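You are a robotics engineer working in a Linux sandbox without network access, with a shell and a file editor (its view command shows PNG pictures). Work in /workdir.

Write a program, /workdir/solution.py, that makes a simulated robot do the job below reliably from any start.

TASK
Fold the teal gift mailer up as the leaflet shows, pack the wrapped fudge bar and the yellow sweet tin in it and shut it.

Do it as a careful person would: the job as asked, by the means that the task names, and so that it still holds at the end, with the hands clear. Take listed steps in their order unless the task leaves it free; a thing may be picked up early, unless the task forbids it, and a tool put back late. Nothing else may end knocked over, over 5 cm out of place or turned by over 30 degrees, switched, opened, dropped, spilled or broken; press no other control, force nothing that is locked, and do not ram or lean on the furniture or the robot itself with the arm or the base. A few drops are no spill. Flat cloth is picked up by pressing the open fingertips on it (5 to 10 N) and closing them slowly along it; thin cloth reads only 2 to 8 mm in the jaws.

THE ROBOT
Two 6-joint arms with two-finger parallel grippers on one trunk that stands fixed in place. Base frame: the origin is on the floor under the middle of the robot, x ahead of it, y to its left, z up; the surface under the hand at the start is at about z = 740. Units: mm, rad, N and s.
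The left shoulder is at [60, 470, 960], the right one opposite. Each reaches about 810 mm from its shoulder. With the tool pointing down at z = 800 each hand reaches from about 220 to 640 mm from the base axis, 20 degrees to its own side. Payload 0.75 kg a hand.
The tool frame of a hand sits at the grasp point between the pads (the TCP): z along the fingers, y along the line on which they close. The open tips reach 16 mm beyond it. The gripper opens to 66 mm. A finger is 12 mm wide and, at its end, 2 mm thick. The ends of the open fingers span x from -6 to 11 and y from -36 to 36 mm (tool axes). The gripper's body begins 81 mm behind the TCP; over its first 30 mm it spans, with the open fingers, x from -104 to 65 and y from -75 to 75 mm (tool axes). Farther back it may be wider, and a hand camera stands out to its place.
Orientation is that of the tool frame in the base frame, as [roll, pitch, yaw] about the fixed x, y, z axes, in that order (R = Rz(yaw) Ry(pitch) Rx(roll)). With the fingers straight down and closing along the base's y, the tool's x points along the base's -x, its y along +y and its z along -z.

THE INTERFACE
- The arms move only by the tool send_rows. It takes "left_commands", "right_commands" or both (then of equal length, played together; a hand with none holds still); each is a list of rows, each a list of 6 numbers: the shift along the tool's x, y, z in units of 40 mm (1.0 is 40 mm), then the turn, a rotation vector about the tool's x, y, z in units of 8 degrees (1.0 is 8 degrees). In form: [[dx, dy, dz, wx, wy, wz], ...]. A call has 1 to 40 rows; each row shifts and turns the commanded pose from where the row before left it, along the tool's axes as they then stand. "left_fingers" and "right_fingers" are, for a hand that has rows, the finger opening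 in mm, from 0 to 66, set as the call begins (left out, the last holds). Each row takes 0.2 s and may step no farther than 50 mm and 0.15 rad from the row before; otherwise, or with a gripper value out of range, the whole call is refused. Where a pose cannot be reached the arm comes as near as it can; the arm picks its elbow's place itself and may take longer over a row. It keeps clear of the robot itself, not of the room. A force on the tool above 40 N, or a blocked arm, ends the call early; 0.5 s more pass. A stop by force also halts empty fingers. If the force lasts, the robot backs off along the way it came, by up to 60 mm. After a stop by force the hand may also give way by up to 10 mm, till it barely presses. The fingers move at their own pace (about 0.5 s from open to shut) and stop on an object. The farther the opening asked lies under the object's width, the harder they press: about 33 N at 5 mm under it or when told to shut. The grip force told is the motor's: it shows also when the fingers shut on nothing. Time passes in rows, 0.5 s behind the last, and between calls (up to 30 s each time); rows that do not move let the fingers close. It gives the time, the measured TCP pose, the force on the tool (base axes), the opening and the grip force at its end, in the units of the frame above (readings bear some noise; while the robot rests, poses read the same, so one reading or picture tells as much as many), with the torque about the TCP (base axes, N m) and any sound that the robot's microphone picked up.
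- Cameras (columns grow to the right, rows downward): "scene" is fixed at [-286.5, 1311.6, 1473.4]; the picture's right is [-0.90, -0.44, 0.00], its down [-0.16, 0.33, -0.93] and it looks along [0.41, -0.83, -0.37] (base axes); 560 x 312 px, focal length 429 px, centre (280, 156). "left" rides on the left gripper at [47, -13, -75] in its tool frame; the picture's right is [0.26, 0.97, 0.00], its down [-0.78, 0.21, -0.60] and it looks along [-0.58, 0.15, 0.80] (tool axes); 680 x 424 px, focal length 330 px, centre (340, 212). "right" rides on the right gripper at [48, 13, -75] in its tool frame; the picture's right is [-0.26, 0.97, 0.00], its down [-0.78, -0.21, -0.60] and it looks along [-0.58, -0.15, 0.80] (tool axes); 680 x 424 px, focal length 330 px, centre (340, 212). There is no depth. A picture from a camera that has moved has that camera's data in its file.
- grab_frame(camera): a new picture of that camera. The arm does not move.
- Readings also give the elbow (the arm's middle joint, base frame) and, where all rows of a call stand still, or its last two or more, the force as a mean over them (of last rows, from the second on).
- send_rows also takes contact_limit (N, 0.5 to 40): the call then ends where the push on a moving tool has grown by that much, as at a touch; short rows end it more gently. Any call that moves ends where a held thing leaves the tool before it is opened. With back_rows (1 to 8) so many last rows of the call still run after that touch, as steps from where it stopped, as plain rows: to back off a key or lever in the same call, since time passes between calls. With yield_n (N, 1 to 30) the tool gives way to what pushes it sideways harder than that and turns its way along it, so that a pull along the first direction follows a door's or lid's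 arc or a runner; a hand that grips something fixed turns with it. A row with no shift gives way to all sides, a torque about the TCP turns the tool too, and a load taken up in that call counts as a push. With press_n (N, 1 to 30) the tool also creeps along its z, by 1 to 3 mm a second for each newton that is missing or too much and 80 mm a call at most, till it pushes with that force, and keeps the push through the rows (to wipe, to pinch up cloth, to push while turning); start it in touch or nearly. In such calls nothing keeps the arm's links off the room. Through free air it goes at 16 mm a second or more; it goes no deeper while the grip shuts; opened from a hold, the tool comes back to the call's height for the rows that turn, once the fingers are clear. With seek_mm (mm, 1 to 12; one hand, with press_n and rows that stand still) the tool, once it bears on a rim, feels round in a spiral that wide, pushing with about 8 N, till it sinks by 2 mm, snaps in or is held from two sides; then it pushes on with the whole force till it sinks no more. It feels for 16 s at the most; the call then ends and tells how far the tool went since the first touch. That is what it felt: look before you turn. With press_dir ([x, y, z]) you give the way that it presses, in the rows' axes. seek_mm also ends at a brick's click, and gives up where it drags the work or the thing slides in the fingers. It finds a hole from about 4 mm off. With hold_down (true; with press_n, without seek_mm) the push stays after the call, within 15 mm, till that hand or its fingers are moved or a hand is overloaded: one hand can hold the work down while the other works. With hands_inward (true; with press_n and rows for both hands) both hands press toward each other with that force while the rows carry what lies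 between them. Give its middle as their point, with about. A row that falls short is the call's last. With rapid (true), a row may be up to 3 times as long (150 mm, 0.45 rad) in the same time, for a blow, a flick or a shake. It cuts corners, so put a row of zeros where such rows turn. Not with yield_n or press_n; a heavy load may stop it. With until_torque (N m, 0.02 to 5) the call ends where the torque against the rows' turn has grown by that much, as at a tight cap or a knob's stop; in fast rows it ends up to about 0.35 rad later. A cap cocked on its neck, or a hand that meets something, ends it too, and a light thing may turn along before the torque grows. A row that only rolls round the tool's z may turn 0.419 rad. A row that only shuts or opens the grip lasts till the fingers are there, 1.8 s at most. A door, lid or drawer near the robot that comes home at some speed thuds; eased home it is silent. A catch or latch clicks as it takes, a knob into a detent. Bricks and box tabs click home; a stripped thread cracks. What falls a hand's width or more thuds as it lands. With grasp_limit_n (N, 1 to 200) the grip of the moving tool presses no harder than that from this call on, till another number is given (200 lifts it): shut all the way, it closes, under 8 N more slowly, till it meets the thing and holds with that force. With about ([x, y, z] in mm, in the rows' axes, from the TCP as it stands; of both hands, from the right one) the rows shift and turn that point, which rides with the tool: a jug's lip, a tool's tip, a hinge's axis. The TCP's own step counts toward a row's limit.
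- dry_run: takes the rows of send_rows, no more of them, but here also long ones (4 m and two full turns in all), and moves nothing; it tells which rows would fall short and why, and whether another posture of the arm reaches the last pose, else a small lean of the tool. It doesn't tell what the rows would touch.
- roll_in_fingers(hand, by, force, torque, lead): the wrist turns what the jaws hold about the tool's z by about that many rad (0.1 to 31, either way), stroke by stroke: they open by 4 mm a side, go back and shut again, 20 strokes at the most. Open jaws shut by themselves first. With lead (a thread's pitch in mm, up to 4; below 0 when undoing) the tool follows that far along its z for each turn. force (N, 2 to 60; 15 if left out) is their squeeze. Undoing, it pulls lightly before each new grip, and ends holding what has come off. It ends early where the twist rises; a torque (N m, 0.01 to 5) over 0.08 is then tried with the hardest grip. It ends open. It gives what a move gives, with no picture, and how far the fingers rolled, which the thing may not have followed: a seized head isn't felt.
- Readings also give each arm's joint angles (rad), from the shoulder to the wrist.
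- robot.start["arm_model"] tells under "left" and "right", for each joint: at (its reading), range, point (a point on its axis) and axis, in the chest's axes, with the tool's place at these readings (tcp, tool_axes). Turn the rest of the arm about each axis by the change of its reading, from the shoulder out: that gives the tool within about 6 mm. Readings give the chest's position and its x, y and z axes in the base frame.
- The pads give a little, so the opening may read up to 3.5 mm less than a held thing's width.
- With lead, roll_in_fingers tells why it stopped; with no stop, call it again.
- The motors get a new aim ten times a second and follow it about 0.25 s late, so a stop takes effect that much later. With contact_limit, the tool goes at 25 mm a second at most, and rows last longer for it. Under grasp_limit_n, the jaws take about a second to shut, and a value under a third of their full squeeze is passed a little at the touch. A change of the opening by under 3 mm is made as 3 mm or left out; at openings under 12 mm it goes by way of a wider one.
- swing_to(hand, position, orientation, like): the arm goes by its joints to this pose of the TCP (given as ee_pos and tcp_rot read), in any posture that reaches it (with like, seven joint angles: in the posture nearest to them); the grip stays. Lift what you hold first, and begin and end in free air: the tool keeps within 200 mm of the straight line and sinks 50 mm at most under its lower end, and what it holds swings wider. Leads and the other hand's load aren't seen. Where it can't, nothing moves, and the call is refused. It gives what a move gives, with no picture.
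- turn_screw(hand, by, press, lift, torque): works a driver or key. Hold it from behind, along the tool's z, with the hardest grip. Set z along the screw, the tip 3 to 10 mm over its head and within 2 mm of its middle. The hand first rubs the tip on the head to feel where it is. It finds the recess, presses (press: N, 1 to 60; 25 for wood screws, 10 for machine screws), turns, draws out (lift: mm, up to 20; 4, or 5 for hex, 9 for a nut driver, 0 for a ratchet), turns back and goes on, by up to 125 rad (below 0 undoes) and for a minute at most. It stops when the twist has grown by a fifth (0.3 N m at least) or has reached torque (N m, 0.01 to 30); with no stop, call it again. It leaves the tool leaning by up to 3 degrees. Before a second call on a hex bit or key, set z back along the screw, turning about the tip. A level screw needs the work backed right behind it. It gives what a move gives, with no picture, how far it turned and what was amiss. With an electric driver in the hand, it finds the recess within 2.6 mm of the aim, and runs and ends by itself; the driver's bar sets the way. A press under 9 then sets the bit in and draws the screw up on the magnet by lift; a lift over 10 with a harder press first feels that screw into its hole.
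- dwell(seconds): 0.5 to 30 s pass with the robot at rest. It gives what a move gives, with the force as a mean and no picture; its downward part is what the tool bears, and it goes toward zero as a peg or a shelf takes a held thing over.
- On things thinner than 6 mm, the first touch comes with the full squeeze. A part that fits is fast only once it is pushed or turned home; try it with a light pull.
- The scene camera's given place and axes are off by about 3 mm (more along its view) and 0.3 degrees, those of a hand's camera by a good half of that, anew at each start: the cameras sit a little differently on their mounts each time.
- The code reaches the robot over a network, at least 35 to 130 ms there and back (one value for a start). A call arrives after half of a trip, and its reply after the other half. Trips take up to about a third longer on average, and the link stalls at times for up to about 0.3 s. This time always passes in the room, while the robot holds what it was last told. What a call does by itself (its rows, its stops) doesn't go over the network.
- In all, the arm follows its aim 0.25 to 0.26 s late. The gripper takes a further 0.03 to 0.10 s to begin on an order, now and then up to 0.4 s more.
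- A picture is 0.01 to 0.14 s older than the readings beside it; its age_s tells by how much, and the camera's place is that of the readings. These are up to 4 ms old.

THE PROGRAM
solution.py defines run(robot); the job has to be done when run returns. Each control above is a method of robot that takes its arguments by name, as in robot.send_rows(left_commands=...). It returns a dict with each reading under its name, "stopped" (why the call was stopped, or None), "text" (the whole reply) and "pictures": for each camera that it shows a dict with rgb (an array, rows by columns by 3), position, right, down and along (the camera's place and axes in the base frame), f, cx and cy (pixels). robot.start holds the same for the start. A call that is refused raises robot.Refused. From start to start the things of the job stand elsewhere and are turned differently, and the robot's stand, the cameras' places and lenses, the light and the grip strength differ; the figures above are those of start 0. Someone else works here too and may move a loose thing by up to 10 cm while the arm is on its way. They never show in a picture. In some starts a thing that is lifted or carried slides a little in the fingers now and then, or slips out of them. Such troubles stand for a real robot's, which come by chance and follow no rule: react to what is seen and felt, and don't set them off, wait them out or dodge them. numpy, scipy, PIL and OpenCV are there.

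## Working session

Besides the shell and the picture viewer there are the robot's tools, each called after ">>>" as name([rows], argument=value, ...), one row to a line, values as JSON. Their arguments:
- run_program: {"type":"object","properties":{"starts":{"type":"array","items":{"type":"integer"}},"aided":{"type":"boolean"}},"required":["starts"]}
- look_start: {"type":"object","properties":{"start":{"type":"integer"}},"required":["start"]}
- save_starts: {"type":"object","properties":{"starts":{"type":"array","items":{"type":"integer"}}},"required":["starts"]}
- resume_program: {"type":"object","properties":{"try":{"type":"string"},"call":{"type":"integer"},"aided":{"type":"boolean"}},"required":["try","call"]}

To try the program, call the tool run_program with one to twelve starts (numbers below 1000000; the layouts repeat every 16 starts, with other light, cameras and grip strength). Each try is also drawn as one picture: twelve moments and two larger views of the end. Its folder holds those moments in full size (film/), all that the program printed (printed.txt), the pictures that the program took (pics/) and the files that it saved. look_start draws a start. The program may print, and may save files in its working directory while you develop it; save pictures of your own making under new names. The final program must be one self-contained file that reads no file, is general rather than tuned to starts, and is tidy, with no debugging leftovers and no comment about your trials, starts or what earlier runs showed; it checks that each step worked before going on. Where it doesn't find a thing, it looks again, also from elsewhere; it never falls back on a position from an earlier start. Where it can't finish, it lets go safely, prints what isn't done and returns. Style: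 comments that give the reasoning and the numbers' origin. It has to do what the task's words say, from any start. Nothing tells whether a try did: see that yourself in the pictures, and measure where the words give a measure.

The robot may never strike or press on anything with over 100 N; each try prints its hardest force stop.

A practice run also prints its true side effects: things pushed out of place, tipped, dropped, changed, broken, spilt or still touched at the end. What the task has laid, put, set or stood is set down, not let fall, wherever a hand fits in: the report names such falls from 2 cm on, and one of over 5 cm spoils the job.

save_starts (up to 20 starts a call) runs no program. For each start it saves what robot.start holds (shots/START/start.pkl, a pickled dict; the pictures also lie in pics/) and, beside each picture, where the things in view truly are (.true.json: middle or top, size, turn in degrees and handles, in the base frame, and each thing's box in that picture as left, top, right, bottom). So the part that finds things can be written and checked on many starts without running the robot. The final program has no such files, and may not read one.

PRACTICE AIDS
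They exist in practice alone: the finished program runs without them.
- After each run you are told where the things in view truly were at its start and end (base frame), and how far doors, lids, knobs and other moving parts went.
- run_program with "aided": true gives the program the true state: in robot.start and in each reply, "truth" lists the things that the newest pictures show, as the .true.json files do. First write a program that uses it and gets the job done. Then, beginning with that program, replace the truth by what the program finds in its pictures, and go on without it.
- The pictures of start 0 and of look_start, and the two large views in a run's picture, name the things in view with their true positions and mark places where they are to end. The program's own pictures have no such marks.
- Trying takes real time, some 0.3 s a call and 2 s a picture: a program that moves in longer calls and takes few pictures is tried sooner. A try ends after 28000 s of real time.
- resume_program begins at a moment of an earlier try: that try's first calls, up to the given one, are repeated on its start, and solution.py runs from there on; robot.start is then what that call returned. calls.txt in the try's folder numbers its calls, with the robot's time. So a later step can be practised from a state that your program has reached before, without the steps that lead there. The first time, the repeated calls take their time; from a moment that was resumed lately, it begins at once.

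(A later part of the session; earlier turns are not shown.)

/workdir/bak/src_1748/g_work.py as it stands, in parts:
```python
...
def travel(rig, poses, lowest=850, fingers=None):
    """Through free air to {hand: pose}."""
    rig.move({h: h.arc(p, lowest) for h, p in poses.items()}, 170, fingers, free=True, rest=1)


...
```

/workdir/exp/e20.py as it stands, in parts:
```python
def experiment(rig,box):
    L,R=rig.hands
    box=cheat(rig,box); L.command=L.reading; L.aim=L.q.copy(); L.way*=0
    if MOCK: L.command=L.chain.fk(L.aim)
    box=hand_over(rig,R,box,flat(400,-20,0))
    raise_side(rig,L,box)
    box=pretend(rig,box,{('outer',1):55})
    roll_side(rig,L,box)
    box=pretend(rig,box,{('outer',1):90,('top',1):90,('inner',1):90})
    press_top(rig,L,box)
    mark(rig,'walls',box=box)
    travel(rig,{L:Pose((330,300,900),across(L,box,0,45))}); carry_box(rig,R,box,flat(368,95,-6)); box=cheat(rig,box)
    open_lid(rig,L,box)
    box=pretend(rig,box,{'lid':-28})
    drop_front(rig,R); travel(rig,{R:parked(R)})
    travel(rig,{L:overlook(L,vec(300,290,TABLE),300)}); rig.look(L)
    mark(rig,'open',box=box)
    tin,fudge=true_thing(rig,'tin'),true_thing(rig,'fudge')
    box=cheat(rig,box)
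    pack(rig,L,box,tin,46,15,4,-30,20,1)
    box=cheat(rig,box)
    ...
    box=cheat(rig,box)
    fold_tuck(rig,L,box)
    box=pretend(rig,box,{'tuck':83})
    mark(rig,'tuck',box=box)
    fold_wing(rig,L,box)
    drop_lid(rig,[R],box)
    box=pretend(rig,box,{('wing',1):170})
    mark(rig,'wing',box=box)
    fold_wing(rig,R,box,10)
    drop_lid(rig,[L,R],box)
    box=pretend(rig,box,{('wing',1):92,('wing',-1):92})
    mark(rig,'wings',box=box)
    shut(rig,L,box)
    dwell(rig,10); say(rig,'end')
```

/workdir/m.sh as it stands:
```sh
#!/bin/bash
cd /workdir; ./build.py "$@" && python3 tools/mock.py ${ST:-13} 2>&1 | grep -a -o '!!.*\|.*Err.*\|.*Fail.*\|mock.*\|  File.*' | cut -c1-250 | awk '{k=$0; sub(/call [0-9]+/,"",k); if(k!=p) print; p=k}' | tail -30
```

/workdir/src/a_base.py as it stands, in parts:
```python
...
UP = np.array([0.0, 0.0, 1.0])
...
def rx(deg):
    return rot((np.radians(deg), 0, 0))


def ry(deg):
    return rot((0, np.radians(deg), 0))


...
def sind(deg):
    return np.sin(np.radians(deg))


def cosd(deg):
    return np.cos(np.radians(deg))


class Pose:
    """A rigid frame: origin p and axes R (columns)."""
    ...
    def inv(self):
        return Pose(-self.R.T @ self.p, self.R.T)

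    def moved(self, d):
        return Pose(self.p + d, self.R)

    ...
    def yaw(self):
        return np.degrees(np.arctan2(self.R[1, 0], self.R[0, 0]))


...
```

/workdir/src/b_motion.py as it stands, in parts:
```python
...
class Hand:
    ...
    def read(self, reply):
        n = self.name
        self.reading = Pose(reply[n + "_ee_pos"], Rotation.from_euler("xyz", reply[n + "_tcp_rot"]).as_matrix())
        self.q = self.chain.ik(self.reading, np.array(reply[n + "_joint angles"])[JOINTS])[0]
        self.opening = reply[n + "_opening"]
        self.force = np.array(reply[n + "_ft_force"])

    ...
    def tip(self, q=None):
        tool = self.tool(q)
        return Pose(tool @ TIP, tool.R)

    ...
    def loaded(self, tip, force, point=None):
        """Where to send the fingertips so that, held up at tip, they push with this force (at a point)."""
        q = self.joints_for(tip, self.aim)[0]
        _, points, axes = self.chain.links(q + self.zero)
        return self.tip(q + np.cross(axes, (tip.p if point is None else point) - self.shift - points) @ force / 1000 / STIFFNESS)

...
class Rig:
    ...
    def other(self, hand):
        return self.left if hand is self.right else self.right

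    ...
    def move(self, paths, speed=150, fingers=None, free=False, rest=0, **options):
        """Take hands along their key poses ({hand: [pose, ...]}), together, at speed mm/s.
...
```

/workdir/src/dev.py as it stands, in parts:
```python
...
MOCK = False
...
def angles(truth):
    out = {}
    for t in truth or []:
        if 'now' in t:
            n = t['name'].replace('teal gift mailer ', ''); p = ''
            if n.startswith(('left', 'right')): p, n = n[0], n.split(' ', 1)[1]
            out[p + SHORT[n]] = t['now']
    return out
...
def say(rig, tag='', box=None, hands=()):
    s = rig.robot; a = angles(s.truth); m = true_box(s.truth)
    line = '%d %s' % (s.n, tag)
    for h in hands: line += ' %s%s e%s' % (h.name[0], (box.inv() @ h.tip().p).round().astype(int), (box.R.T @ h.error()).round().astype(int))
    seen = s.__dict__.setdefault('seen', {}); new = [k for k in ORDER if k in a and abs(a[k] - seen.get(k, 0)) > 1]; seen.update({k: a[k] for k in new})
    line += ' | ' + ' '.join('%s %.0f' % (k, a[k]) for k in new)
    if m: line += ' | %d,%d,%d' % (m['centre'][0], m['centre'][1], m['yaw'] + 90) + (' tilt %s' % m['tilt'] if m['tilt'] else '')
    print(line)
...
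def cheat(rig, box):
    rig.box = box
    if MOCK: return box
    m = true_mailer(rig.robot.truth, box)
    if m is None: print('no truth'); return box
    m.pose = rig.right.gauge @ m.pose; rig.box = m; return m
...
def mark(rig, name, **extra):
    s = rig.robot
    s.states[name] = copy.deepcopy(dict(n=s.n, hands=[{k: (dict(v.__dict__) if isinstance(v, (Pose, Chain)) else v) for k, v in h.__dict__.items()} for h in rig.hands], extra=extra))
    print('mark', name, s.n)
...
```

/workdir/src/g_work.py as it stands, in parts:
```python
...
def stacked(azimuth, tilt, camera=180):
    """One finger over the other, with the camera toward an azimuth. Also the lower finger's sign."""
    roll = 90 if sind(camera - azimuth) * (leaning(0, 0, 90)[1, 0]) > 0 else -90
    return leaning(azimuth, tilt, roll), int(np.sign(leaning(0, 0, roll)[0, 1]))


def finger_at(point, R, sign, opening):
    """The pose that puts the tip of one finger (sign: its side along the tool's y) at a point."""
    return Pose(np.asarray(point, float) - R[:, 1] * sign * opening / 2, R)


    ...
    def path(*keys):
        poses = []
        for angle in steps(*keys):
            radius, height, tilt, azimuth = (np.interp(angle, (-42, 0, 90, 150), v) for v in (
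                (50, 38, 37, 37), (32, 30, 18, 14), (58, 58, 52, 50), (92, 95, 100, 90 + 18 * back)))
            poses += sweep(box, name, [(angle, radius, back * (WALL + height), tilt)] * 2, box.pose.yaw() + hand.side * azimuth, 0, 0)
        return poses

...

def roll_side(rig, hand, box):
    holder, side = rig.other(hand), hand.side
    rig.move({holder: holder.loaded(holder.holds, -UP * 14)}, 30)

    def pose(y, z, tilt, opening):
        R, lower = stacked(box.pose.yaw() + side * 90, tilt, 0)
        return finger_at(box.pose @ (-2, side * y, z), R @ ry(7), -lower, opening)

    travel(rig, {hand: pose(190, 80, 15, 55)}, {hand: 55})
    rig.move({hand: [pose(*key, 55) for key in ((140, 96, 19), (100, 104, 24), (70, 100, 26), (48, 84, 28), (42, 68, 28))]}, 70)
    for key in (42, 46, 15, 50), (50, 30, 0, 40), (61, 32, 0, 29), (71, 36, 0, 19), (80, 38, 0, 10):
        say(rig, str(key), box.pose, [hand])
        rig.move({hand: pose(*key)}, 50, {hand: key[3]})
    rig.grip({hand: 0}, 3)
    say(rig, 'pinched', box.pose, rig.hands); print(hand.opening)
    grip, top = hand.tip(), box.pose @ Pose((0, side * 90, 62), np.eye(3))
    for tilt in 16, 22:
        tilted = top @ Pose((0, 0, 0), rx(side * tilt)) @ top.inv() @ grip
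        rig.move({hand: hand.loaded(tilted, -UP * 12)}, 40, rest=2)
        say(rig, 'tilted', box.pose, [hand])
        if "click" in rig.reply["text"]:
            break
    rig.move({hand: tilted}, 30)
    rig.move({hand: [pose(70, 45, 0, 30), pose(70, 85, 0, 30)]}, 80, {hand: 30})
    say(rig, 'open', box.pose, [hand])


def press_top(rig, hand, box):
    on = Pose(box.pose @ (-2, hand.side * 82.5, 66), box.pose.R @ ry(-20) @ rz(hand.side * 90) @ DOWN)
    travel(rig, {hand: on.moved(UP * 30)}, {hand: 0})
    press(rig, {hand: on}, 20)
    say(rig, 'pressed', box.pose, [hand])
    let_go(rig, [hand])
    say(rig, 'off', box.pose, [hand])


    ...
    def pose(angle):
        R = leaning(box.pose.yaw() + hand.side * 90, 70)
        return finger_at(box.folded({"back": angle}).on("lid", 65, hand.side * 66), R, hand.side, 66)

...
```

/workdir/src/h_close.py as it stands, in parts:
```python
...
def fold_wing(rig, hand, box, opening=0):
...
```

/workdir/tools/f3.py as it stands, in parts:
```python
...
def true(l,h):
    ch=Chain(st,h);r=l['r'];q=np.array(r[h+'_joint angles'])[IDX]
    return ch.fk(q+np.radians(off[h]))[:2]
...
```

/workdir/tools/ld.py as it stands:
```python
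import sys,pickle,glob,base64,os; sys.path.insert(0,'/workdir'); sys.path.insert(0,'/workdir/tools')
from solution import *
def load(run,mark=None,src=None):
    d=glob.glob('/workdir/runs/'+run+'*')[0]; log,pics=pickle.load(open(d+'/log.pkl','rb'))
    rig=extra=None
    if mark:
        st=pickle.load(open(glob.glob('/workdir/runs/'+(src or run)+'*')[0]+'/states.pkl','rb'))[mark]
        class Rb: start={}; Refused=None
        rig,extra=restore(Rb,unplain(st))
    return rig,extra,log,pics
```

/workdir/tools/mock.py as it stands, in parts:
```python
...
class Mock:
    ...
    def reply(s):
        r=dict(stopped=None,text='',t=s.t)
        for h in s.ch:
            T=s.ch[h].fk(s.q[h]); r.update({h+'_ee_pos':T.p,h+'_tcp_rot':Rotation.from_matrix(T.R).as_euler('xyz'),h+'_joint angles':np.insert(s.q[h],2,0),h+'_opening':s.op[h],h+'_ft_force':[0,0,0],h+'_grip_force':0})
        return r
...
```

>>> resume_program(try="042_start13", call=257, aided=true)

```text
start 13: the program ran to its end; ended at 986 s after 137 calls; force stops 1, the hardest at 51 N; side effects: none; picture: runs/044_start13/film.png
truly, at the start (base frame, mm): teal gift mailer middle [327.0, -157.0, 741.0], turned -77.0 degrees; wrapped fudge bar middle [303.0, 149.0, 749.0], turned 3.0 degrees; teal gift mailer inside top [331.0, -156.0, 743.0], turned -77.0 degrees; yellow sweet tin middle [497.0, 104.0, 749.0], turned 19.0 degrees; teal gift mailer left inner wall middle [285.0, 24.0, 741.0], turned to 0.0 degrees (shut 90.0, open 0.0); teal gift mailer left wall top middle [293.0, -8.0, 741.0], turned to 0.0 degrees (shut 90.0, open 0.0); teal gift mailer left back ear middle [383.0, -33.0, 741.0], turned to 0.0 degrees (shut 90.0, open 0.0); teal gift mailer left outer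 wall middle [300.0, -41.0, 741.0], turned to -0.0 degrees (shut 90.0, open 0.0); teal gift mailer right outer wall middle [354.0, -273.0, 741.0], turned to -0.0 degrees (shut 90.0, open 0.0); teal gift mailer right wall top middle [361.0, -306.0, 741.0], turned to 0.0 degrees (shut 90.0, open 0.0); teal gift mailer right back ear middle [432.0, -244.0, 741.0], turned to 0.0 degrees (shut 90.0, open 0.0); teal gift mailer right inner wall middle [369.0, -338.0, 741.0], turned to 0.0 degrees (shut 90.0, open 0.0); teal gift mailer left lid wing middle [467.0, -23.0, 741.0], turned to 0.0 degrees (shut 90.0, open 0.0); teal gift mailer right front ear middle [271.0, -281.0, 741.0], turned to -0.0 degrees (shut 90.0, open 0.0); teal gift mailer back wall middle [409.0, -138.0, 741.0], turned to -0.0 degrees (shut 90.0, open 0.0); teal gift mailer left front ear middle [222.0, -70.0, 741.0], turned to -0.0 degrees (shut 90.0, open 0.0)
truly, at the end (base frame, mm): teal gift mailer middle [323.0, 70.0, 741.0], turned -89.0 degrees; wrapped fudge bar middle [303.0, 63.0, 752.0], turned -88.0 degrees; teal gift mailer inside top [327.0, 70.0, 743.0], turned -89.0 degrees; yellow sweet tin middle [352.0, 36.0, 752.0], turned -89.0 degrees; teal gift mailer tuck flap middle [355.0, 71.0, 915.0], turned to 72.9 degrees (shut 90.0, open 0.0); teal gift mailer right lid wing middle [357.0, -9.0, 856.0], turned to 83.9 degrees (shut 90.0, open 0.0); teal gift mailer lid middle [378.0, 71.0, 854.0], turned to -3.4 degrees (shut 90.0, open 0.0); teal gift mailer right wall top middle [324.0, -15.0, 803.0], turned to 81.6 degrees (shut 90.0, open 0.0); teal gift mailer left lid wing middle [355.0, 143.0, 856.0], turned to 102.2 degrees (shut 90.0, open 0.0); teal gift mailer right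 outer wall middle [324.0, -18.0, 772.0], turned to 89.6 degrees (shut 90.0, open 0.0); teal gift mailer right inner wall middle [324.0, -11.0, 774.0], turned to 97.6 degrees (shut 90.0, open 0.0); teal gift mailer right front ear middle [295.0, -15.0, 770.0], turned to 89.5 degrees (shut 90.0, open 0.0); teal gift mailer left inner wall middle [322.0, 163.0, 802.0], turned to 74.0 degrees (shut 90.0, open 0.0); teal gift mailer back wall middle [376.0, 71.0, 772.0], turned to 90.7 degrees (shut 90.0, open 0.0); teal gift mailer left wall top middle [321.0, 193.0, 795.0], turned to 42.8 degrees (shut 90.0, open 0.0); teal gift mailer front wall middle [270.0, 69.0, 772.0], turned to 90.3 degrees (shut 90.0, open 0.0)
truly, parts that move: teal gift mailer left inner wall turns from 90 (shut) to 0 (open) degrees: 0 at the start, 0 to 109.3 on the way, 74 at the end; teal gift mailer left wall top turns from 90 (shut) to 0 (open) degrees: 0 at the start, 0 to 99.7 on the way, 42.8 at the end; teal gift mailer left back ear turns from 90 (shut) to 0 (open) degrees: 0 at the start, 0 to 92.2 on the way, 87.3 at the end; teal gift mailer left outer wall turns from 90 (shut) to 0 (open) degrees: -0 at the start, -0.1 to 90.5 on the way, 50.6 at the end; teal gift mailer right outer wall turns from 90 (shut) to 0 (open) degrees: -0 at the start, -0 to 90.4 on the way, 89.6 at the end; teal gift mailer right wall top turns from 90 (shut) to 0 (open) degrees: 0 at the start, 0 to 81.7 on the way, 81.6 at the end; teal gift mailer right back ear turns from 90 (shut) to 0 (open) degrees: 0 at the start, 0 to 0 on the way, 0 at the end; teal gift mailer right inner wall turns from 90 (shut) to 0 (open) degrees: 0 at the start, 0 to 101.8 on the way, 97.6 at the end
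374,82,-8
1.8
347 50 l[ 36  52 191] e[0 0 0] | LID -1 TF 46 lI 106 | 375,81,-7
348 90 l[ 26  52 169] e[0 0 1] | TF 86 | 375,80,-7
349 120 l[ 29  52 150] e[0 0 1] | TF 117 | 375,80,-7
350 145 l[ 39  52 139] e[0 0 1] | TF 141 lW -13 | 376,80,-7
352 off l[  6 144 175] e[ 0 -1 -1] | TF 73 lW -1 | 375,80,-7
mark tuck 352
356 30 l[ 72 116 121] e[5 6 2] | BW 90 LID -2 lW 16 | 368,81,-4 tilt 1
357 60 l[ 60 105 122] e[6 9 2] | lI 104 lW 39 | 367,81,-4 tilt 1
358 95 l[ 53  81 122] e[5 8 2] | lW 91 | 369,80,-4 tilt 1
359 125 l[ 57  59 122] e[2 4 2] | lW 133 | 371,80,-5 tilt 1
360 pinched l[ 55  52 122] e[-1  1  2] | lT 71 lW 172 | 377,79,-7 tilt 1
5.3
362 dropped r[  56 -145  119] e[ 1  0 -1] |  | 377,79,-6 tilt 1
mark wing 362
365 30 r[  77 -116  118] e[ 8 -6 -2] | rW 23 | 376,77,-6 tilt 1
366 60 r[  63 -103  118] e[ 9 -7 -2] | lI 103 rW 52 | 376,77,-7 tilt 1
367 95 r[ 55 -79 119] e[ 6 -6 -1] | lO 88 lI 88 rW 94 | 376,77,-7 tilt 1
368 125 r[ 59 -59 119] e[ 3 -4 -1] | lO 52 lT 55 lI 62 lBE 86 rW 129 | 377,78,-6 tilt 1
369 pinched r[ 57 -53 118] e[ 0 -1 -2] | rW 165 | 380,77,-5 tilt 1
10.1
371 dropped l[ 58 146 121] e[1 1 0] r[  58 -146  119] e[ 1 -1 -1] | LID -15 lFE 85 lW 103 rW 79 | 380,79,-5
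mark wings 371
380 (0, 88, -38) l[ 31  16 170] e[2 1 0] | BW 91 LID -1 | 380,79,-5
381 (17, 82, -35) l[  9  16 163] e[4 1 3] | LID 12 lI 70 lBE 88 | 380,79,-5
382 (35, 66, -18) l[ -1  18 141] e[14  3 13] | FW 89 LID 17 TF 86 lI 86 lW 106 | 379,79,-5
383 astride l[ -3  15 133] e[ 2  0 17] | TF 116 lBE 89 | 369,80,2
41.23144120432971 42.1
   STOP 384 stopped in row 12 (left hand): the held thing left the tool; the commanded pose is now the measured one
385 55 l[ -7   8 130] e[12 -7 35] | LID 24 lI 107 lFE 95 rW 82 | 373,74,1
386 63 l[ -7   5 131] e[ 15 -10  46] | FW 90 LID 26 lI 109 lFE 98 rT 80 rW 84 | 376,71,0
   STOP 387 stopped in row 3 (left hand): the force on the tool passed its limit at 51 N (the readings are from after the stop); the commanded pose is now the mea
387 72 l[ -5   5 136] e[0 0 0] | LID 23 lI 101 lFE 99 lW 107 rT 82 rI 98 | 376,70,0
388 opened l[-37  11  71] e[ 2 -4  2] | LID 19 TF 88 lI 81 | 327,70,1
389 (82, 66, 10) l[-39  13  71] e[ 5 -2  4] | LID 9 TF 92 lI 76 lBE 88 lW 104 | 323,70,1
390 (90, 66, -5) l[-33  15  79] e[12  0 12] | LID -6 lI 74 lW 102 | 323,70,1
391 pressed l[-31  14  78] e[18 -6 24] | TF 94 | 323,70,1
392 off l[-30  16 144] e[ 1  1 -5] | LID -3 TF 73 | 323,70,1
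393 shut l[-30  15 145] e[ 2  1 -3] | lT 43 | 323,70,1
394 end |  | 323,70,1
```

```bash
cd /workdir && head -48 runs/044*/printed.txt | cut -c1-170
```

```text
267 gripped r[-54 -39  31] e[ 1 -1 -1] | FW 89 BW 88 TF 15 lFE 76 lBE 80 rO 90 rT 78 rI 102 | 389,-16,-5
2.3
268 carried r[-58 -38  31] e[-3  0 -1] |  | 393,-34,-4 tilt 1
274 lifted l[  0 216  35] e[0 1 1] r[-53 -36  36] e[-3 -2 -2] |  | 393,-36,-3 tilt 5
275 under l[ -1 172  38] e[-1 -1  1] r[-52 -37  36] e[-2 -3 -2] |  | 394,-37,-3 tilt 5
276 5 l[  1 172  39] e[ 1 -2  2] | lO 7 lT 3 lI 3 | 395,-36,-3 tilt 1
277 30 l[  0 163  79] e[ 0  0 -2] | lO 22 lT 10 lI 9 | 395,-36,-3
278 60 l[  1 127 119] e[ 1  1 -2] | FW 88 lO 52 lT 8 lI 7 lFE 85 lBE 85 | 395,-36,-3
279 90 l[  3  75 137] e[3 2 1] | lO 83 lFE 89 | 395,-36,-3
280 up l[  6  33 128] e[6 4 2] | lO 90 lT 37 lI 12 lFE 90 lBE 90 | 395,-36,-3
281 side l[  2 186 143] e[2 0 1] | lT 15 lI 1 lFE 84 lBE 84 | 395,-36,-3
285 (42, 46, 15, 50) l[ 2 68 58] e[4 1 3] | lT 72 lI 11 lFE 90 lBE 90 | 395,-36,-3
286 (50, 30, 0, 40) l[ 3 67 44] e[5 0 4] | lT 98 lI 10 | 395,-36,-3
   STOP 287 stopped in row 8 (left hand): the held thing left the tool; the commanded pose is now the measured one
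288 (61, 32, 0, 29) l[ 4 70 34] e[6 0 4] | lT 100 lI 33 | 395,-36,-3
289 (71, 36, 0, 19) l[ 3 76 35] e[5 0 3] | lI 46 | 395,-36,-3
   STOP 290 stopped in row 1 (left hand): the held thing left the tool; the commanded pose is now the measured one
291 (80, 38, 0, 10) l[ 1 81 36] e[3 1 0] | lI 61 | 394,-36,-2
293 pinched l[ 0 83 37] e[ 2 -2 -1] r[-55 -32  31] e[ 6  7 17] | lO 89 lT 91 lI 72 | 394,-35,-2 tilt 1
16.6
294 tilted l[ 1 84 38] e[  9 -10  19] | lO 90 lT 78 lI 89 lFE 92 lBE 92 | 394,-35,-2
295 tilted l[ 1 89 40] e[ 9 -8 20] | lT 72 lI 108 lFE 90 lBE 90 | 395,-36,-2
297 open l[ 2 85 89] e[4 0 4] | lT 70 rT 79 rI 100 | 395,-36,-2
303 pressed l[-2 83 66] e[ 13 -13  30] | lI 107 | 394,-36,-2
304 off l[ -3  84 104] e[ 0  1 -2] |  | 394,-36,-2
mark walls 304
306 carried r[-45 -34  30] e[ 9 -5 -2] |  | 375,87,-8 tilt 1
309 bent l[132  60  97] e[ 4 -2  3] r[-54 -31  30] e[ 9 -4 -2] | BW 83 LID -54 | 375,87,-8
310 off l[120 146 142] e[ 4  2 -2] r[-54 -31  30] e[ 9 -4 -2] | BW 85 LID -25 | 375,87,-8
mark open 316
45.3
324 in l[ 24 -32  19] e[ 1 -2  2] | BW 87 | 371,81,-7
      bar [-142.  194.    9.] -85 0
      tin [ 23. -35.  23.] -91 21
326 out l[  7 -31 118] e[ 1 -1  1] |  | 371,81,-7
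      bar [-142.  194.    9.] -85 0
      tin [ 24. -35.  12.] -90 0
35.6
334 in l[-20  20  16] e[1 0 0] |  | 371,81,-7
      bar [-20.  20.  19.] -90 9
      tin [ 24. -35.  12.] -89 0
336 out l[-33  21 115] e[1 1 0] |  | 370,81,-6
      bar [-21.  20.  12.] -90 0
      tin [ 24. -35.  12.] -88 0
mark packed 337
341 lid held r[ 86 -52 114] e[3 0 0] |  | 370,82,-6 tilt 1
1.8
342 upright r[ 60 -52 121] e[2 0 1] | BW 89 LID -2 TF 8 | 372,81,-7
```

```bash
cd /workdir && cat > tools/tab2.py <<'E'
import sys; sys.path.insert(0,'/workdir/tools')
from ld import *
_,_,log,_=load(sys.argv[1]); p=sys.argv[2]; a={}
for n,name,r in log:
    a.update(angles(r.get('truth')))
    if int(sys.argv[3])<=n<=int(sys.argv[4]) and all(p+k in a for k in 'OTI'):
        O,T,I=(a[p+k] for k in 'OTI'); y=88.3+61*cosd(O)+6.8*cosd(O+T)+61.9*cosd(O+T+I); z=1.4+61*sind(O)+6.8*sind(O+T)+61.9*sind(O+T+I)
        h={'l':'left','r':'right'}[p]
        print(n,O,T,I,'tab y %.1f z %.1f'%(y,z),'FW',a.get('FW'),'BW',a.get('BW'),'E',a.get(p+'FE'),a.get(p+'BE'),'op',r.get(h+'_opening'),'F',r.get(h+'_ft_force'), 'seen' if p+'I' in angles(r.get('truth')) else '')
E
python3 tools/tab2.py 044 l 288 305; echo; python3 tools/tab2.py 042 r 247 257; echo;  python3 tools/tab2.py 041 l 217 227; python3 - <<'E'
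import json
for t in json.load(open('/workdir/shots/0/pics/000_scene.true.json'))['things']:
    if 'left' in t['name'] and 'ear' not in t['name']: print(t['name'][17:],t['centre'],t['pivot'],t.get('handles'))
E
```

```text
288 90.4 99.7 33.0 tab y 36.0 z 18.9 FW 88.2 BW 88.3 E 90.0 90.0 op 40.0 F [5.5, -4.8, 3.7] seen
289 90.4 99.3 46.2 tab y 46.5 z 10.0 FW 88.2 BW 88.3 E 90.0 90.0 op 27.6 F [7.2, -9.8, -4.4] seen
290 89.8 98.7 60.8 tab y 59.9 z 3.5 FW 88.3 BW 88.3 E 89.5 89.5 op 19.1 F [-1.0, 1.7, -0.9] seen
291 89.7 98.7 60.9 tab y 60.0 z 3.5 FW 88.3 BW 88.3 E 89.5 89.5 op 19.1 F [10.9, -11.8, -5.3] seen
292 89.0 91.4 71.9 tab y 63.7 z 3.4 FW 88.5 BW 88.3 E 89.4 89.4 op 16.8 F [7.7, -12.4, -3.1] seen
293 89.0 91.0 72.4 tab y 63.8 z 3.4 FW 88.5 BW 88.3 E 89.4 89.4 op 16.6 F [6.5, -12.4, -3.1] seen
294 90.5 78.5 88.6 tab y 67.8 z 3.2 FW 88.5 BW 88.3 E 92.0 92.2 op 18.4 F [-5.3, 9.0, 10.2] seen
295 90.4 71.8 108.3 tab y 81.9 z 2.6 FW 88.5 BW 88.4 E 90.0 90.0 op 14.3 F [-3.8, 4.9, 11.7] seen
296 90.4 71.2 108.9 tab y 82.0 z 2.6 FW 88.5 BW 88.4 E 90.0 90.0 op 14.0 F [-4.6, 5.7, -7.4] seen
297 89.8 69.6 108.7 tab y 80.1 z 2.9 FW 88.5 BW 88.4 E 89.5 89.5 op 30.1 F [-0.3, -0.1, -5.2] seen
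298 89.8 69.6 108.3 tab y 79.7 z 2.9 FW 88.5 BW 88.4 E 89.5 89.5 op 0.0 F [1.6, -1.4, 2.6] seen
299 89.8 69.6 108.2 tab y 79.6 z 2.9 FW 88.5 BW 88.4 E 89.5 89.5 op 0.0 F [-4.1, 8.6, 1.5] seen
300 89.8 69.7 108.1 tab y 79.6 z 2.9 FW 88.5 BW 88.5 E 89.5 89.5 op 0.0 F [-0.5, 0.4, 3.3] seen
301 89.8 69.7 108.1 tab y 79.6 z 2.9 FW 88.5 BW 88.5 E 89.5 89.5 op 0.0 F [-6.5, 9.9, 1.6] seen
302 89.8 69.7 108.0 tab y 79.4 z 2.9 FW 88.5 BW 88.5 E 89.5 89.5 op 0.0 F [-4.7, 6.9, 1.4] seen
303 89.7 70.5 107.1 tab y 79.3 z 2.9 FW 88.5 BW 88.5 E 89.5 89.5 op 0.0 F [-1.0, 3.6, 20.4] seen
304 89.8 69.9 107.6 tab y 79.2 z 2.9 FW 88.5 BW 88.5 E 89.5 89.5 op 0.0 F [-0.3, -0.8, -4.5] seen
305 89.7 69.8 107.5 tab y 79.0 z 3.0 FW 88.5 BW 88.5 E 89.5 89.5 op 0.0 F [7.0, -1.5, -2.6] seen

247 88.4 78.4 73.0 tab y 52.2 z 10.4 FW 87.3 BW 81.4 E 89.3 89.1 op 27.4 F [-1.5, -3.6, 3.2] seen
248 89.2 76.5 87.4 tab y 64.6 z 4.8 FW 87.7 BW 81.9 E 89.4 89.6 op 17.9 F [5.2, 8.7, -4.7] seen
249 89.8 69.5 108.1 tab y 79.3 z 3.0 FW 87.7 BW 82.2 E 89.5 89.5 op 9.9 F [7.0, 9.3, -5.9] seen
250 90.0 68.5 111.5 tab y 82.0 z 3.0 FW 86.4 BW 82.1 E 89.5 89.5 op 8.3 F [8.0, 9.9, -5.1] seen
251 90.4 79.8 100.5 tab y 81.9 z 1.7 FW 86.9 BW 82.5 E 90.0 90.0 op 12.2 F [-4.0, -6.3, 10.2] seen
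252 90.4 78.6 101.8 tab y 82.1 z 1.8 FW 87.0 BW 82.7 E 90.0 90.0 op 12.0 F [0.1, 0.1, -3.8] seen
253 89.7 77.3 101.9 tab y 80.8 z 2.0 FW 87.3 BW 87.5 E 89.5 89.5 op 29.9 F [-1.1, 0.8, -4.6] seen
254 89.7 77.3 101.9 tab y 80.8 z 2.0 FW 87.4 BW 87.6 E 89.5 89.5 op 0.0 F [1.2, 0.0, 2.7] seen
255 89.7 77.3 101.9 tab y 80.8 z 2.0 FW 87.4 BW 87.6 E 89.5 89.5 op 0.0 F [-0.6, -1.5, 2.9] seen
256 90.4 77.3 101.9 tab y 80.8 z 1.9 FW 87.4 BW 87.9 E 89.9 89.9 op 0.0 F [-0.5, -2.5, 22.7] seen
257 89.7 77.3 101.8 tab y 80.7 z 2.0 FW 87.5 BW 87.9 E 89.5 89.5 op 0.0 F [0.4, 0.3, -5.0] seen

217 88.3 77.2 70.6 tab y 49.0 z 12.7 FW 86.6 BW 81.1 E None None op 29.2 F [7.8, -10.4, -4.5] seen
218 88.9 76.7 88.2 tab y 65.6 z 4.6 FW 87.6 BW 81.5 E None None op 17.5 F [9.2, -11.8, -5.7] seen
219 89.6 69.9 105.7 tab y 77.2 z 3.1 FW 87.7 BW 81.6 E None None op 10.8 F [7.8, -11.8, -1.7] seen
220 89.9 70.3 109.8 tab y 82.0 z 2.8 FW 87.0 BW 81.8 E None None op 8.3 F [8.4, -11.3, 0.0] seen
221 90.4 79.8 100.6 tab y 82.0 z 1.7 FW 87.0 BW 82.5 E None None op 12.2 F [-5.8, 6.1, 8.6] seen
222 90.4 77.2 103.1 tab y 82.0 z 2.0 FW 87.0 BW 82.8 E None None op 11.5 F [1.0, -4.1, -5.2] seen
223 89.7 76.0 103.2 tab y 80.8 z 2.2 FW 87.0 BW 87.5 E None None op 30.4 F [-1.1, -0.4, -4.2] seen
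224 89.7 76.0 103.2 tab y 80.8 z 2.2 FW 87.0 BW 87.6 E None None op 0.0 F [-1.2, 2.0, 2.3] seen
225 89.7 76.0 103.2 tab y 80.8 z 2.2 FW 87.0 BW 87.6 E None None op 0.0 F [2.1, -1.3, 1.5] seen
226 89.5 82.7 96.5 tab y 80.7 z 1.4 FW 87.0 BW 87.9 E None None op 0.0 F [1.5, -1.7, 20.8] seen
227 89.5 83.3 95.9 tab y 80.7 z 1.4 FW 87.1 BW 87.9 E None None op 0.0 F [0.2, -0.5, -4.4] seen
left outer wall [497.0, -71.0, 741.0] [479.0, -96.0, 741.0] None
```

```bash
cd /workdir && python3 - <<'E'
p='src/g_work.py'; s=open(p).read()
a=s.index("def roll_side"); b=s.index("def press_top")
s=s[:a]+'''def over_side(hand, box, y, z, tilt, opening):
    """Fingers astride a side wall, the inner one at (y, z)."""
    R, outer = stacked(box.pose.yaw() + hand.side * 90, tilt, 0)
    return finger_at(box.pose @ (-2, hand.side * y, z), R @ ry(7), -outer, opening)


def roll_side(rig, hand, box):
    holder = rig.other(hand)
    rig.move({holder: holder.loaded(holder.holds, -UP * 14)}, 30)
    travel(rig, {hand: over_side(hand, box, 190, 80, 15, 55)}, {hand: 55})
    rig.move({hand: [over_side(hand, box, *key, 55) for key in ((140, 96, 19), (100, 104, 24), (70, 100, 26), (48, 84, 28), (42, 68, 28))]}, 70)
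    for key in (42, 46, 15, 50), (50, 30, 0, 40), (61, 32, 0, 29), (71, 36, 0, 19):
        rig.move({hand: over_side(hand, box, *key)}, 50, {hand: key[3]})
        say(rig, str(key), box.pose, [hand])


def lock_side(rig, hand, box):
    def tilted(pose, tilt, y, z):
        pivot = box.pose @ Pose((0, hand.side * y, z), np.eye(3))
        return pivot @ Pose((0, 0, 0), rx(hand.side * tilt)) @ pivot.inv() @ pose

    for _ in range(4):
        rig.move({hand: over_side(hand, box, 80, 38, 0, 10)}, 50, {hand: 16}, rest=1)
        rig.grip({hand: 0}, 3)
        grip = hand.tip()
        say(rig, 'pinched %.1f' % hand.opening, box.pose, [hand])
        if hand.opening > 11:
            rig.move({hand: tilted(grip, -14, 90, 38).moved(UP * 3)}, 40, rest=2)
            say(rig, 'lifted %.1f' % hand.opening, box.pose, [hand])
            continue
        rig.move({hand: hand.loaded(tilted(grip, 18, 90, 62), -UP * 14)}, 40, rest=2)
        clicks = rig.reply["text"].count("click")
        say(rig, 'tilted', box.pose, [hand])
        rig.move({hand: tilted(grip, 18, 90, 62)}, 30)
        if clicks:
            break
    rig.move({hand: [over_side(hand, box, 70, z, 0, 30) for z in (45, 85)]}, 80, {hand: 30})
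    say(rig, 'open', box.pose, [hand])


'''+s[b:]
open(p,'w').write(s)
p='exp/e20.py'; s=open(p).read()
s=s.replace("    roll_side(rig,L,box)\n","    roll_side(rig,L,box)\n    mark(rig,'roll',box=box)\n    lock_side(rig,L,box)\n")
s=s.replace("    mark(rig,'walls',box=box)\n","    mark(rig,'walls',box=box)\n    if not MOCK and box.angles['top',1]<74: return\n")
s=s.replace("fold_wing(rig,R,box,10)","fold_wing(rig,R,box,0)")
open(p,'w').write(s)
E
./m.sh exp/e20.py 042 rolled | tail -22
```

```text
resume 042_start13 257
!! call 326 {'left fingers platform': 10}
!! call 327 {'left fingers platform': 5, 'left rail platform': -10}
!! call 328 {'left rail platform': -10}
!! call 329 {'left rail platform': 3}
mock time 276 s, 384 calls
```

>>> resume_program(try="042_start13", call=257, aided=true)

```text
start 13: the program ran to its end; ended at 808 s after 52 calls; force stops 0; side effects: giftbox front is still touched; giftbox right roll is still touched; picture: runs/045_start13/film.png
truly, at the start (base frame, mm): teal gift mailer middle [327.0, -157.0, 741.0], turned -77.0 degrees; wrapped fudge bar middle [303.0, 149.0, 749.0], turned 3.0 degrees; teal gift mailer inside top [331.0, -156.0, 743.0], turned -77.0 degrees; yellow sweet tin middle [497.0, 104.0, 749.0], turned 19.0 degrees; teal gift mailer left inner wall middle [285.0, 24.0, 741.0], turned to 0.0 degrees (shut 90.0, open 0.0); teal gift mailer left wall top middle [293.0, -8.0, 741.0], turned to 0.0 degrees (shut 90.0, open 0.0); teal gift mailer left back ear middle [383.0, -33.0, 741.0], turned to 0.0 degrees (shut 90.0, open 0.0); teal gift mailer left outer wall middle [300.0, -41.0, 741.0], turned to -0.0 degrees (shut 90.0, open 0.0); teal gift mailer right outer wall middle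 [354.0, -273.0, 741.0], turned to -0.0 degrees (shut 90.0, open 0.0); teal gift mailer right wall top middle [361.0, -306.0, 741.0], turned to 0.0 degrees (shut 90.0, open 0.0); teal gift mailer right back ear middle [432.0, -244.0, 741.0], turned to 0.0 degrees (shut 90.0, open 0.0); teal gift mailer right inner wall middle [369.0, -338.0, 741.0], turned to 0.0 degrees (shut 90.0, open 0.0); teal gift mailer left lid wing middle [467.0, -23.0, 741.0], turned to 0.0 degrees (shut 90.0, open 0.0); teal gift mailer right front ear middle [271.0, -281.0, 741.0], turned to -0.0 degrees (shut 90.0, open 0.0); teal gift mailer back wall middle [409.0, -138.0, 741.0], turned to -0.0 degrees (shut 90.0, open 0.0); teal gift mailer left front ear middle [222.0, -70.0, 741.0], turned to -0.0 degrees (shut 90.0, open 0.0)
truly, at the end (base frame, mm): teal gift mailer middle [394.0, -37.0, 741.0], turned -92.0 degrees; wrapped fudge bar middle [252.0, 289.0, 749.0], turned -91.0 degrees; teal gift mailer inside top [398.0, -37.0, 743.0], turned -92.0 degrees; yellow sweet tin middle [329.0, 307.0, 749.0], turned -91.0 degrees; teal gift mailer front wall middle [339.0, -35.0, 772.0], turned to 88.7 degrees (shut 90.0, open 0.0); teal gift mailer right front ear middle [360.0, -121.0, 771.0], turned to 89.4 degrees (shut 90.0, open 0.0); teal gift mailer left inner wall middle [397.0, 59.0, 800.0], turned to 71.2 degrees (shut 90.0, open 0.0); teal gift mailer right inner wall middle [390.0, -119.0, 773.0], turned to 95.8 degrees (shut 90.0, open 0.0); teal gift mailer left lid wing middle [454.0, 60.0, 855.0], turned to 0.1 degrees (shut 90.0, open 0.0); teal gift mailer right outer wall middle [390.0, -126.0, 772.0], turned to 89.4 degrees (shut 90.0, open 0.0); teal gift mailer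 right wall top middle [390.0, -123.0, 803.0], turned to 83.5 degrees (shut 90.0, open 0.0); teal gift mailer left wall top middle [398.0, 89.0, 792.0], turned to 48.8 degrees (shut 90.0, open 0.0); teal gift mailer left front ear middle [366.0, 51.0, 771.0], turned to 85.4 degrees (shut 90.0, open 0.0); teal gift mailer left back ear middle [428.0, 48.0, 771.0], turned to 85.1 degrees (shut 90.0, open 0.0); teal gift mailer left outer wall middle [398.0, 70.0, 765.0], turned to 51.0 degrees (shut 90.0, open 0.0); teal gift mailer lid middle [450.0, -39.0, 854.0], turned to -0.1 degrees (shut 90.0, open 0.0)
truly, parts that move: teal gift mailer left inner wall turns from 90 (shut) to 0 (open) degrees: 0 at the start, 0 to 123.9 on the way, 71.2 at the end; teal gift mailer left wall top turns from 90 (shut) to 0 (open) degrees: 0 at the start, 0 to 99.6 on the way, 48.8 at the end; teal gift mailer left back ear turns from 90 (shut) to 0 (open) degrees: 0 at the start, 0 to 90 on the way, 85.1 at the end; teal gift mailer left outer wall turns from 90 (shut) to 0 (open) degrees: -0 at the start, -0 to 90.4 on the way, 51 at the end; teal gift mailer right outer wall turns from 90 (shut) to 0 (open) degrees: -0 at the start, -0 to 89.7 on the way, 89.4 at the end; teal gift mailer right wall top turns from 90 (shut) to 0 (open) degrees: 0 at the start, 0 to 83.5 on the way, 83.5 at the end; teal gift mailer right back ear turns from 90 (shut) to 0 (open) degrees: 0 at the start, 0 to 0 on the way, 0 at the end; teal gift mailer right inner wall turns from 90 (shut) to 0 (open) degrees: 0 at the start, 0 to 101.8 on the way, 95.8 at the end
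267 gripped r[-55 -41  31] e[ 0 -3 -1] | FW 90 BW 88 TF 15 lFE 76 lBE 80 rO 90 rT 77 rI 102 | 390,-19,-7 tilt 1
3.0
268 carried r[-58 -39  31] e[-3 -1 -1] |  | 393,-34,-4 tilt 1
274 lifted l[  2 215  35] e[2 0 1] r[-53 -36  36] e[-3 -2 -2] |  | 393,-35,-3 tilt 6
275 under l[ -2 173  38] e[-2  0  0] r[-53 -37  36] e[-3 -3 -2] |  | 393,-35,-3 tilt 7
276 5 l[  0 173  39] e[ 0 -1  1] | lO 5 lT 2 lI 2 | 393,-35,-3 tilt 2
277 30 l[  0 165  77] e[ 0  3 -4] | lO 18 lT 10 lI 8 | 393,-35,-3 tilt 1
278 60 l[  1 129 119] e[ 1  3 -2] | FW 88 lO 51 lT 8 lI 7 lFE 85 lBE 85 | 393,-35,-2 tilt 1
279 90 l[  3  75 137] e[3 2 2] | lO 83 lFE 89 lBE 89 | 393,-35,-3 tilt 1
280 up l[  5  34 129] e[5 6 2] | lO 90 lT 37 lI 12 lFE 90 lBE 90 | 393,-35,-3 tilt 1
281 side l[  2 187 143] e[2 1 0] | lO 44 lT 15 lI 1 lFE 84 | 393,-35,-2
286 (42, 46, 15, 50) l[ 3 66 43] e[5 0 4] | lO 90 lT 99 lI 10 lFE 90 | 392,-35,-2
   STOP 287 stopped in row 8 (left hand): the held thing left the tool; the commanded pose is now the measured one
288 (50, 30, 0, 40) l[ 4 69 35] e[ 6 -1  5] | lI 33 rT 79 rI 100 | 393,-36,-2
289 (61, 32, 0, 29) l[ 3 75 36] e[ 5 -1  4] | lI 44 | 393,-36,-2
290 (71, 36, 0, 19) l[ 3 79 37] e[ 5 -1  1] | lI 59 | 393,-36,-2 tilt 1
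mark roll 290
292 pinched 16.6 l[ 2 81 38] e[ 4 -4  0] | lO 89 lT 92 lI 70 | 393,-35,-2 tilt 1
293 lifted 12.2 l[ 2 83 40] e[ 1  1 -3] | lT 60 lI 115 rT 81 rI 99 | 393,-36,-2 tilt 1
295 pinched 11.3 l[ 3 82 44] e[ 5 -3  6] | lO 90 lT 72 lI 99 | 393,-36,-2
296 lifted 11.0 l[ 1 83 45] e[-1 -1 -3] | lT 50 lI 124 rT 82 rI 98 | 393,-36,-2 tilt 1
298 pinched 11.5 l[ 4 82 44] e[ 6 -3  6] | lT 73 lI 97 | 393,-37,-2
299 lifted 10.8 l[ 2 83 46] e[-1 -1 -3] | lT 50 lI 124 | 393,-36,-2
301 pinched 11.3 l[ 4 82 44] e[ 6 -3  6] | lT 72 lI 99 | 393,-37,-2
302 lifted 10.8 l[ 3 83 46] e[-1 -1 -3] | lT 50 lI 124 rT 83 rI 96 | 393,-37,-2
303 open l[ 1 84 88] e[ 3 -1  3] | lO 52 lT 51 lI 66 lFE 85 lBE 85 | 393,-37,-2
308 pressed l[-3 83 64] e[ 12 -12  28] | lT 49 lI 71 | 394,-37,-2
309 off l[ -3  84 106] e[0 0 2] |  | 394,-37,-2
mark walls 309
```

```bash
cd /workdir && python3 - <<'E'
p='src/g_work.py'; s=open(p).read()
s=s.replace('''        if hand.opening > 11:
''','''        if hand.opening > 10:
''').replace('''            continue
''','''            rig.move({hand: grip}, 40, rest=1)
            say(rig, 'level %.1f' % hand.opening, box.pose, [hand])
''')
open(p,'w').write(s)
p='exp/e20.py'; s=open(p).read()
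a=s.index("    box=cheat(rig,box); L.command"); b=s.index("    lock_side(")
open('exp/e21.py','w').write(s[:a]+s[b:])
E
./m.sh exp/e21.py 045 roll | tail -22
```

```text
resume 045_start13 290
!! call 334 {'left fingers platform': 10}
!! call 335 {'left fingers platform': 5, 'left rail platform': -10}
!! call 336 {'left rail platform': -10}
!! call 337 {'left rail platform': 3}
mock time 214 s, 392 calls
```

>>> resume_program(try="045_start13", call=290, aided=true)

```text
start 13: the program ran to its end; ended at 985 s after 101 calls; force stops 1, the hardest at 40 N; side effects: none; picture: runs/046_start13/film.png
truly, at the start (base frame, mm): teal gift mailer middle [327.0, -157.0, 741.0], turned -77.0 degrees; wrapped fudge bar middle [303.0, 149.0, 749.0], turned 3.0 degrees; teal gift mailer inside top [331.0, -156.0, 743.0], turned -77.0 degrees; yellow sweet tin middle [497.0, 104.0, 749.0], turned 19.0 degrees; teal gift mailer left inner wall middle [285.0, 24.0, 741.0], turned to 0.0 degrees (shut 90.0, open 0.0); teal gift mailer left wall top middle [293.0, -8.0, 741.0], turned to 0.0 degrees (shut 90.0, open 0.0); teal gift mailer left back ear middle [383.0, -33.0, 741.0], turned to 0.0 degrees (shut 90.0, open 0.0); teal gift mailer left outer wall middle [300.0, -41.0, 741.0], turned to -0.0 degrees (shut 90.0, open 0.0); teal gift mailer right outer wall middle [354.0, -273.0, 741.0], turned to -0.0 degrees (shut 90.0, open 0.0); teal gift mailer right wall top middle [361.0, -306.0, 741.0], turned to 0.0 degrees (shut 90.0, open 0.0); teal gift mailer right back ear middle [432.0, -244.0, 741.0], turned to 0.0 degrees (shut 90.0, open 0.0); teal gift mailer right inner wall middle [369.0, -338.0, 741.0], turned to 0.0 degrees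 (shut 90.0, open 0.0); teal gift mailer left lid wing middle [467.0, -23.0, 741.0], turned to 0.0 degrees (shut 90.0, open 0.0); teal gift mailer right front ear middle [271.0, -281.0, 741.0], turned to -0.0 degrees (shut 90.0, open 0.0); teal gift mailer back wall middle [409.0, -138.0, 741.0], turned to -0.0 degrees (shut 90.0, open 0.0); teal gift mailer left front ear middle [222.0, -70.0, 741.0], turned to -0.0 degrees (shut 90.0, open 0.0)
truly, at the end (base frame, mm): teal gift mailer middle [379.0, 79.0, 741.0], turned -93.0 degrees; wrapped fudge bar middle [357.0, 101.0, 752.0], turned -93.0 degrees; teal gift mailer inside top [383.0, 78.0, 743.0], turned -93.0 degrees; yellow sweet tin middle [399.0, 44.0, 752.0], turned -95.0 degrees; teal gift mailer tuck flap middle [361.0, 80.0, 899.0], turned to 56.4 degrees (shut 90.0, open 0.0); teal gift mailer right lid wing middle [385.0, 1.0, 840.0], turned to 90.8 degrees (shut 90.0, open 0.0); teal gift mailer right wall top middle [374.0, -6.0, 803.0], turned to 81.3 degrees (shut 90.0, open 0.0); teal gift mailer right outer wall middle [374.0, -10.0, 772.0], turned to 89.6 degrees (shut 90.0, open 0.0); teal gift mailer right inner wall middle [375.0, -3.0, 774.0], turned to 97.9 degrees (shut 90.0, open 0.0); teal gift mailer right front ear middle [344.0, -5.0, 771.0], turned to 89.5 degrees (shut 90.0, open 0.0); teal gift mailer lid middle [410.0, 77.0, 849.0], turned to 25.6 degrees (shut 90.0, open 0.0); teal gift mailer left lid wing middle [395.0, 150.0, 840.0], turned to 103.0 degrees (shut 90.0, open 0.0); teal gift mailer front wall middle [326.0, 82.0, 772.0], turned to 89.4 degrees (shut 90.0, open 0.0); teal gift mailer back wall middle [433.0, 75.0, 772.0], turned to 90.1 degrees (shut 90.0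, open 0.0); teal gift mailer left wall top middle [385.0, 164.0, 803.0], turned to 86.8 degrees (shut 90.0, open 0.0); teal gift mailer left outer wall middle [385.0, 167.0, 772.0], turned to 89.5 degrees (shut 90.0, open 0.0)
truly, parts that move: teal gift mailer left inner wall turns from 90 (shut) to 0 (open) degrees: 0 at the start, 0 to 117.2 on the way, 92.5 at the end; teal gift mailer left wall top turns from 90 (shut) to 0 (open) degrees: 0 at the start, 0 to 99.6 on the way, 86.8 at the end; teal gift mailer left back ear turns from 90 (shut) to 0 (open) degrees: 0 at the start, 0 to 90 on the way, 89.5 at the end; teal gift mailer left outer wall turns from 90 (shut) to 0 (open) degrees: -0 at the start, -0 to 90.4 on the way, 89.5 at the end; teal gift mailer right outer wall turns from 90 (shut) to 0 (open) degrees: -0 at the start, -0 to 90.4 on the way, 89.6 at the end; teal gift mailer right wall top turns from 90 (shut) to 0 (open) degrees: 0 at the start, 0 to 82.1 on the way, 81.3 at the end; teal gift mailer right back ear turns from 90 (shut) to 0 (open) degrees: 0 at the start, 0 to 0 on the way, 0 at the end; teal gift mailer right inner wall turns from 90 (shut) to 0 (open) degrees: 0 at the start, 0 to 101.8 on the way, 97.9 at the end
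12.] -91 0
336 out l[-33  20 117] e[1 0 1] |  | 371,81,-6
      bar [-22.  19.  12.] -90 0
      tin [ 23. -32.  12.] -91 0
mark packed 337
342 lid held r[ 81 -52 113] e[-1 -1 -1] |  | 371,81,-6
1.8
343 upright r[ 58 -54 119] e[ 4 -3 -1] | BW 90 LID -2 TF 3 rFE 90 | 375,79,-7
347 pinched l[ 56  53 201] e[ 0  0 -1] | TF 2 | 376,80,-7
1.8
348 50 l[ 30  52 190] e[0 0 1] | LID -0 TF 46 | 377,79,-7
349 90 l[ 21  52 168] e[0 0 2] | TF 86 | 378,79,-7
350 120 l[ 24  52 150] e[-1  0  2] | TF 116 | 378,79,-7
351 145 l[ 34  52 139] e[-1  0  2] | TF 141 lW -13 | 378,79,-8
353 off l[  1 144 174] e[-1 -1  0] | TF 73 lW -1 | 376,79,-7 tilt 1
mark tuck 353
356 30 l[ 72 117 120] e[7 6 0] | LID -1 lW 14 | 370,80,-4 tilt 1
357 60 l[ 59 106 121] e[ 8 10  1] | lW 35 | 369,79,-3 tilt 1
358 95 l[ 53  81 121] e[7 7 1] | lW 93 | 370,78,-4 tilt 1
359 125 l[ 54  57 120] e[2 3 0] | lW 135 | 372,79,-5 tilt 1
360 pinched l[ 52  51 120] e[-1 -1  0] | lW 172 | 378,78,-7 tilt 1
5.5
362 dropped r[  53 -145  119] e[ 0 -1 -1] | LID -3 | 378,77,-6 tilt 1
mark wing 362
366 30 r[  74 -116  118] e[ 8 -6 -1] | rW 22 | 377,76,-6 tilt 1
367 60 r[  60 -101  119] e[ 8 -5 -2] | rW 53 | 377,77,-6 tilt 1
368 95 r[ 53 -79 119] e[ 6 -6 -1] | rW 94 | 378,77,-6 tilt 1
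369 125 r[ 57 -58 119] e[ 2 -4 -1] | rW 128 | 378,77,-6 tilt 1
370 pinched r[ 55 -53 119] e[ 0 -1 -2] | rW 172 | 380,77,-5 tilt 1
5.1
372 dropped l[ 56 146 120] e[1 1 0] r[  56 -146  120] e[ 1 -1  0] | LID -10 lW 103 rW 91 | 380,78,-5
mark wings 372
378 (0, 88, -38) l[ 30  17 171] e[3 2 0] | LID 0 | 380,78,-5
379 (17, 82, -35) l[  5  17 160] e[3 2 1] | LID 16 | 380,78,-5
380 (35, 66, -18) l[-11  17 131] e[5 2 5] | BW 91 LID 29 TF 76 | 380,78,-5
381 astride l[ -7  13 121] e[ 0 -2  6] | LID 31 TF 115 | 376,79,-2
41.23144120432972 41.4
382 55 l[-19  11 101] e[ 2 -4  6] | LID 48 | 379,78,-2
383 63 l[-22  11  91] e[ 2 -4  7] | LID 56 | 380,78,-3
384 72 l[-24  10  77] e[ 2 -5  6] | LID 66 TF 114 | 382,77,-3
385 opened l[-24  13  86] e[16 -2 18] | LID 49 TF 92 | 378,79,-3
386 (82, 66, 10) l[-17  13 101] e[28 -2 35] | LID 37 | 378,79,-3
387 (90, 66, -5) l[ -7  12 115] e[39 -3 49] | LID 24 | 378,79,-3
   STOP 388 stopped in row 5 (left hand): the force on the tool passed its limit at 40 N (the readings are from after the stop); the commanded pose is now the mea
388 pressed l[ -5  12 111] e[0 0 0] | TF 98 | 378,79,-3
389 off l[ -2  12 179] e[ 2  0 -2] | BW 90 TF 55 | 379,79,-3
390 shut l[ -1  12 181] e[3 0 0] | LID 26 | 379,79,-3
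391 end |  | 379,79,-3
```

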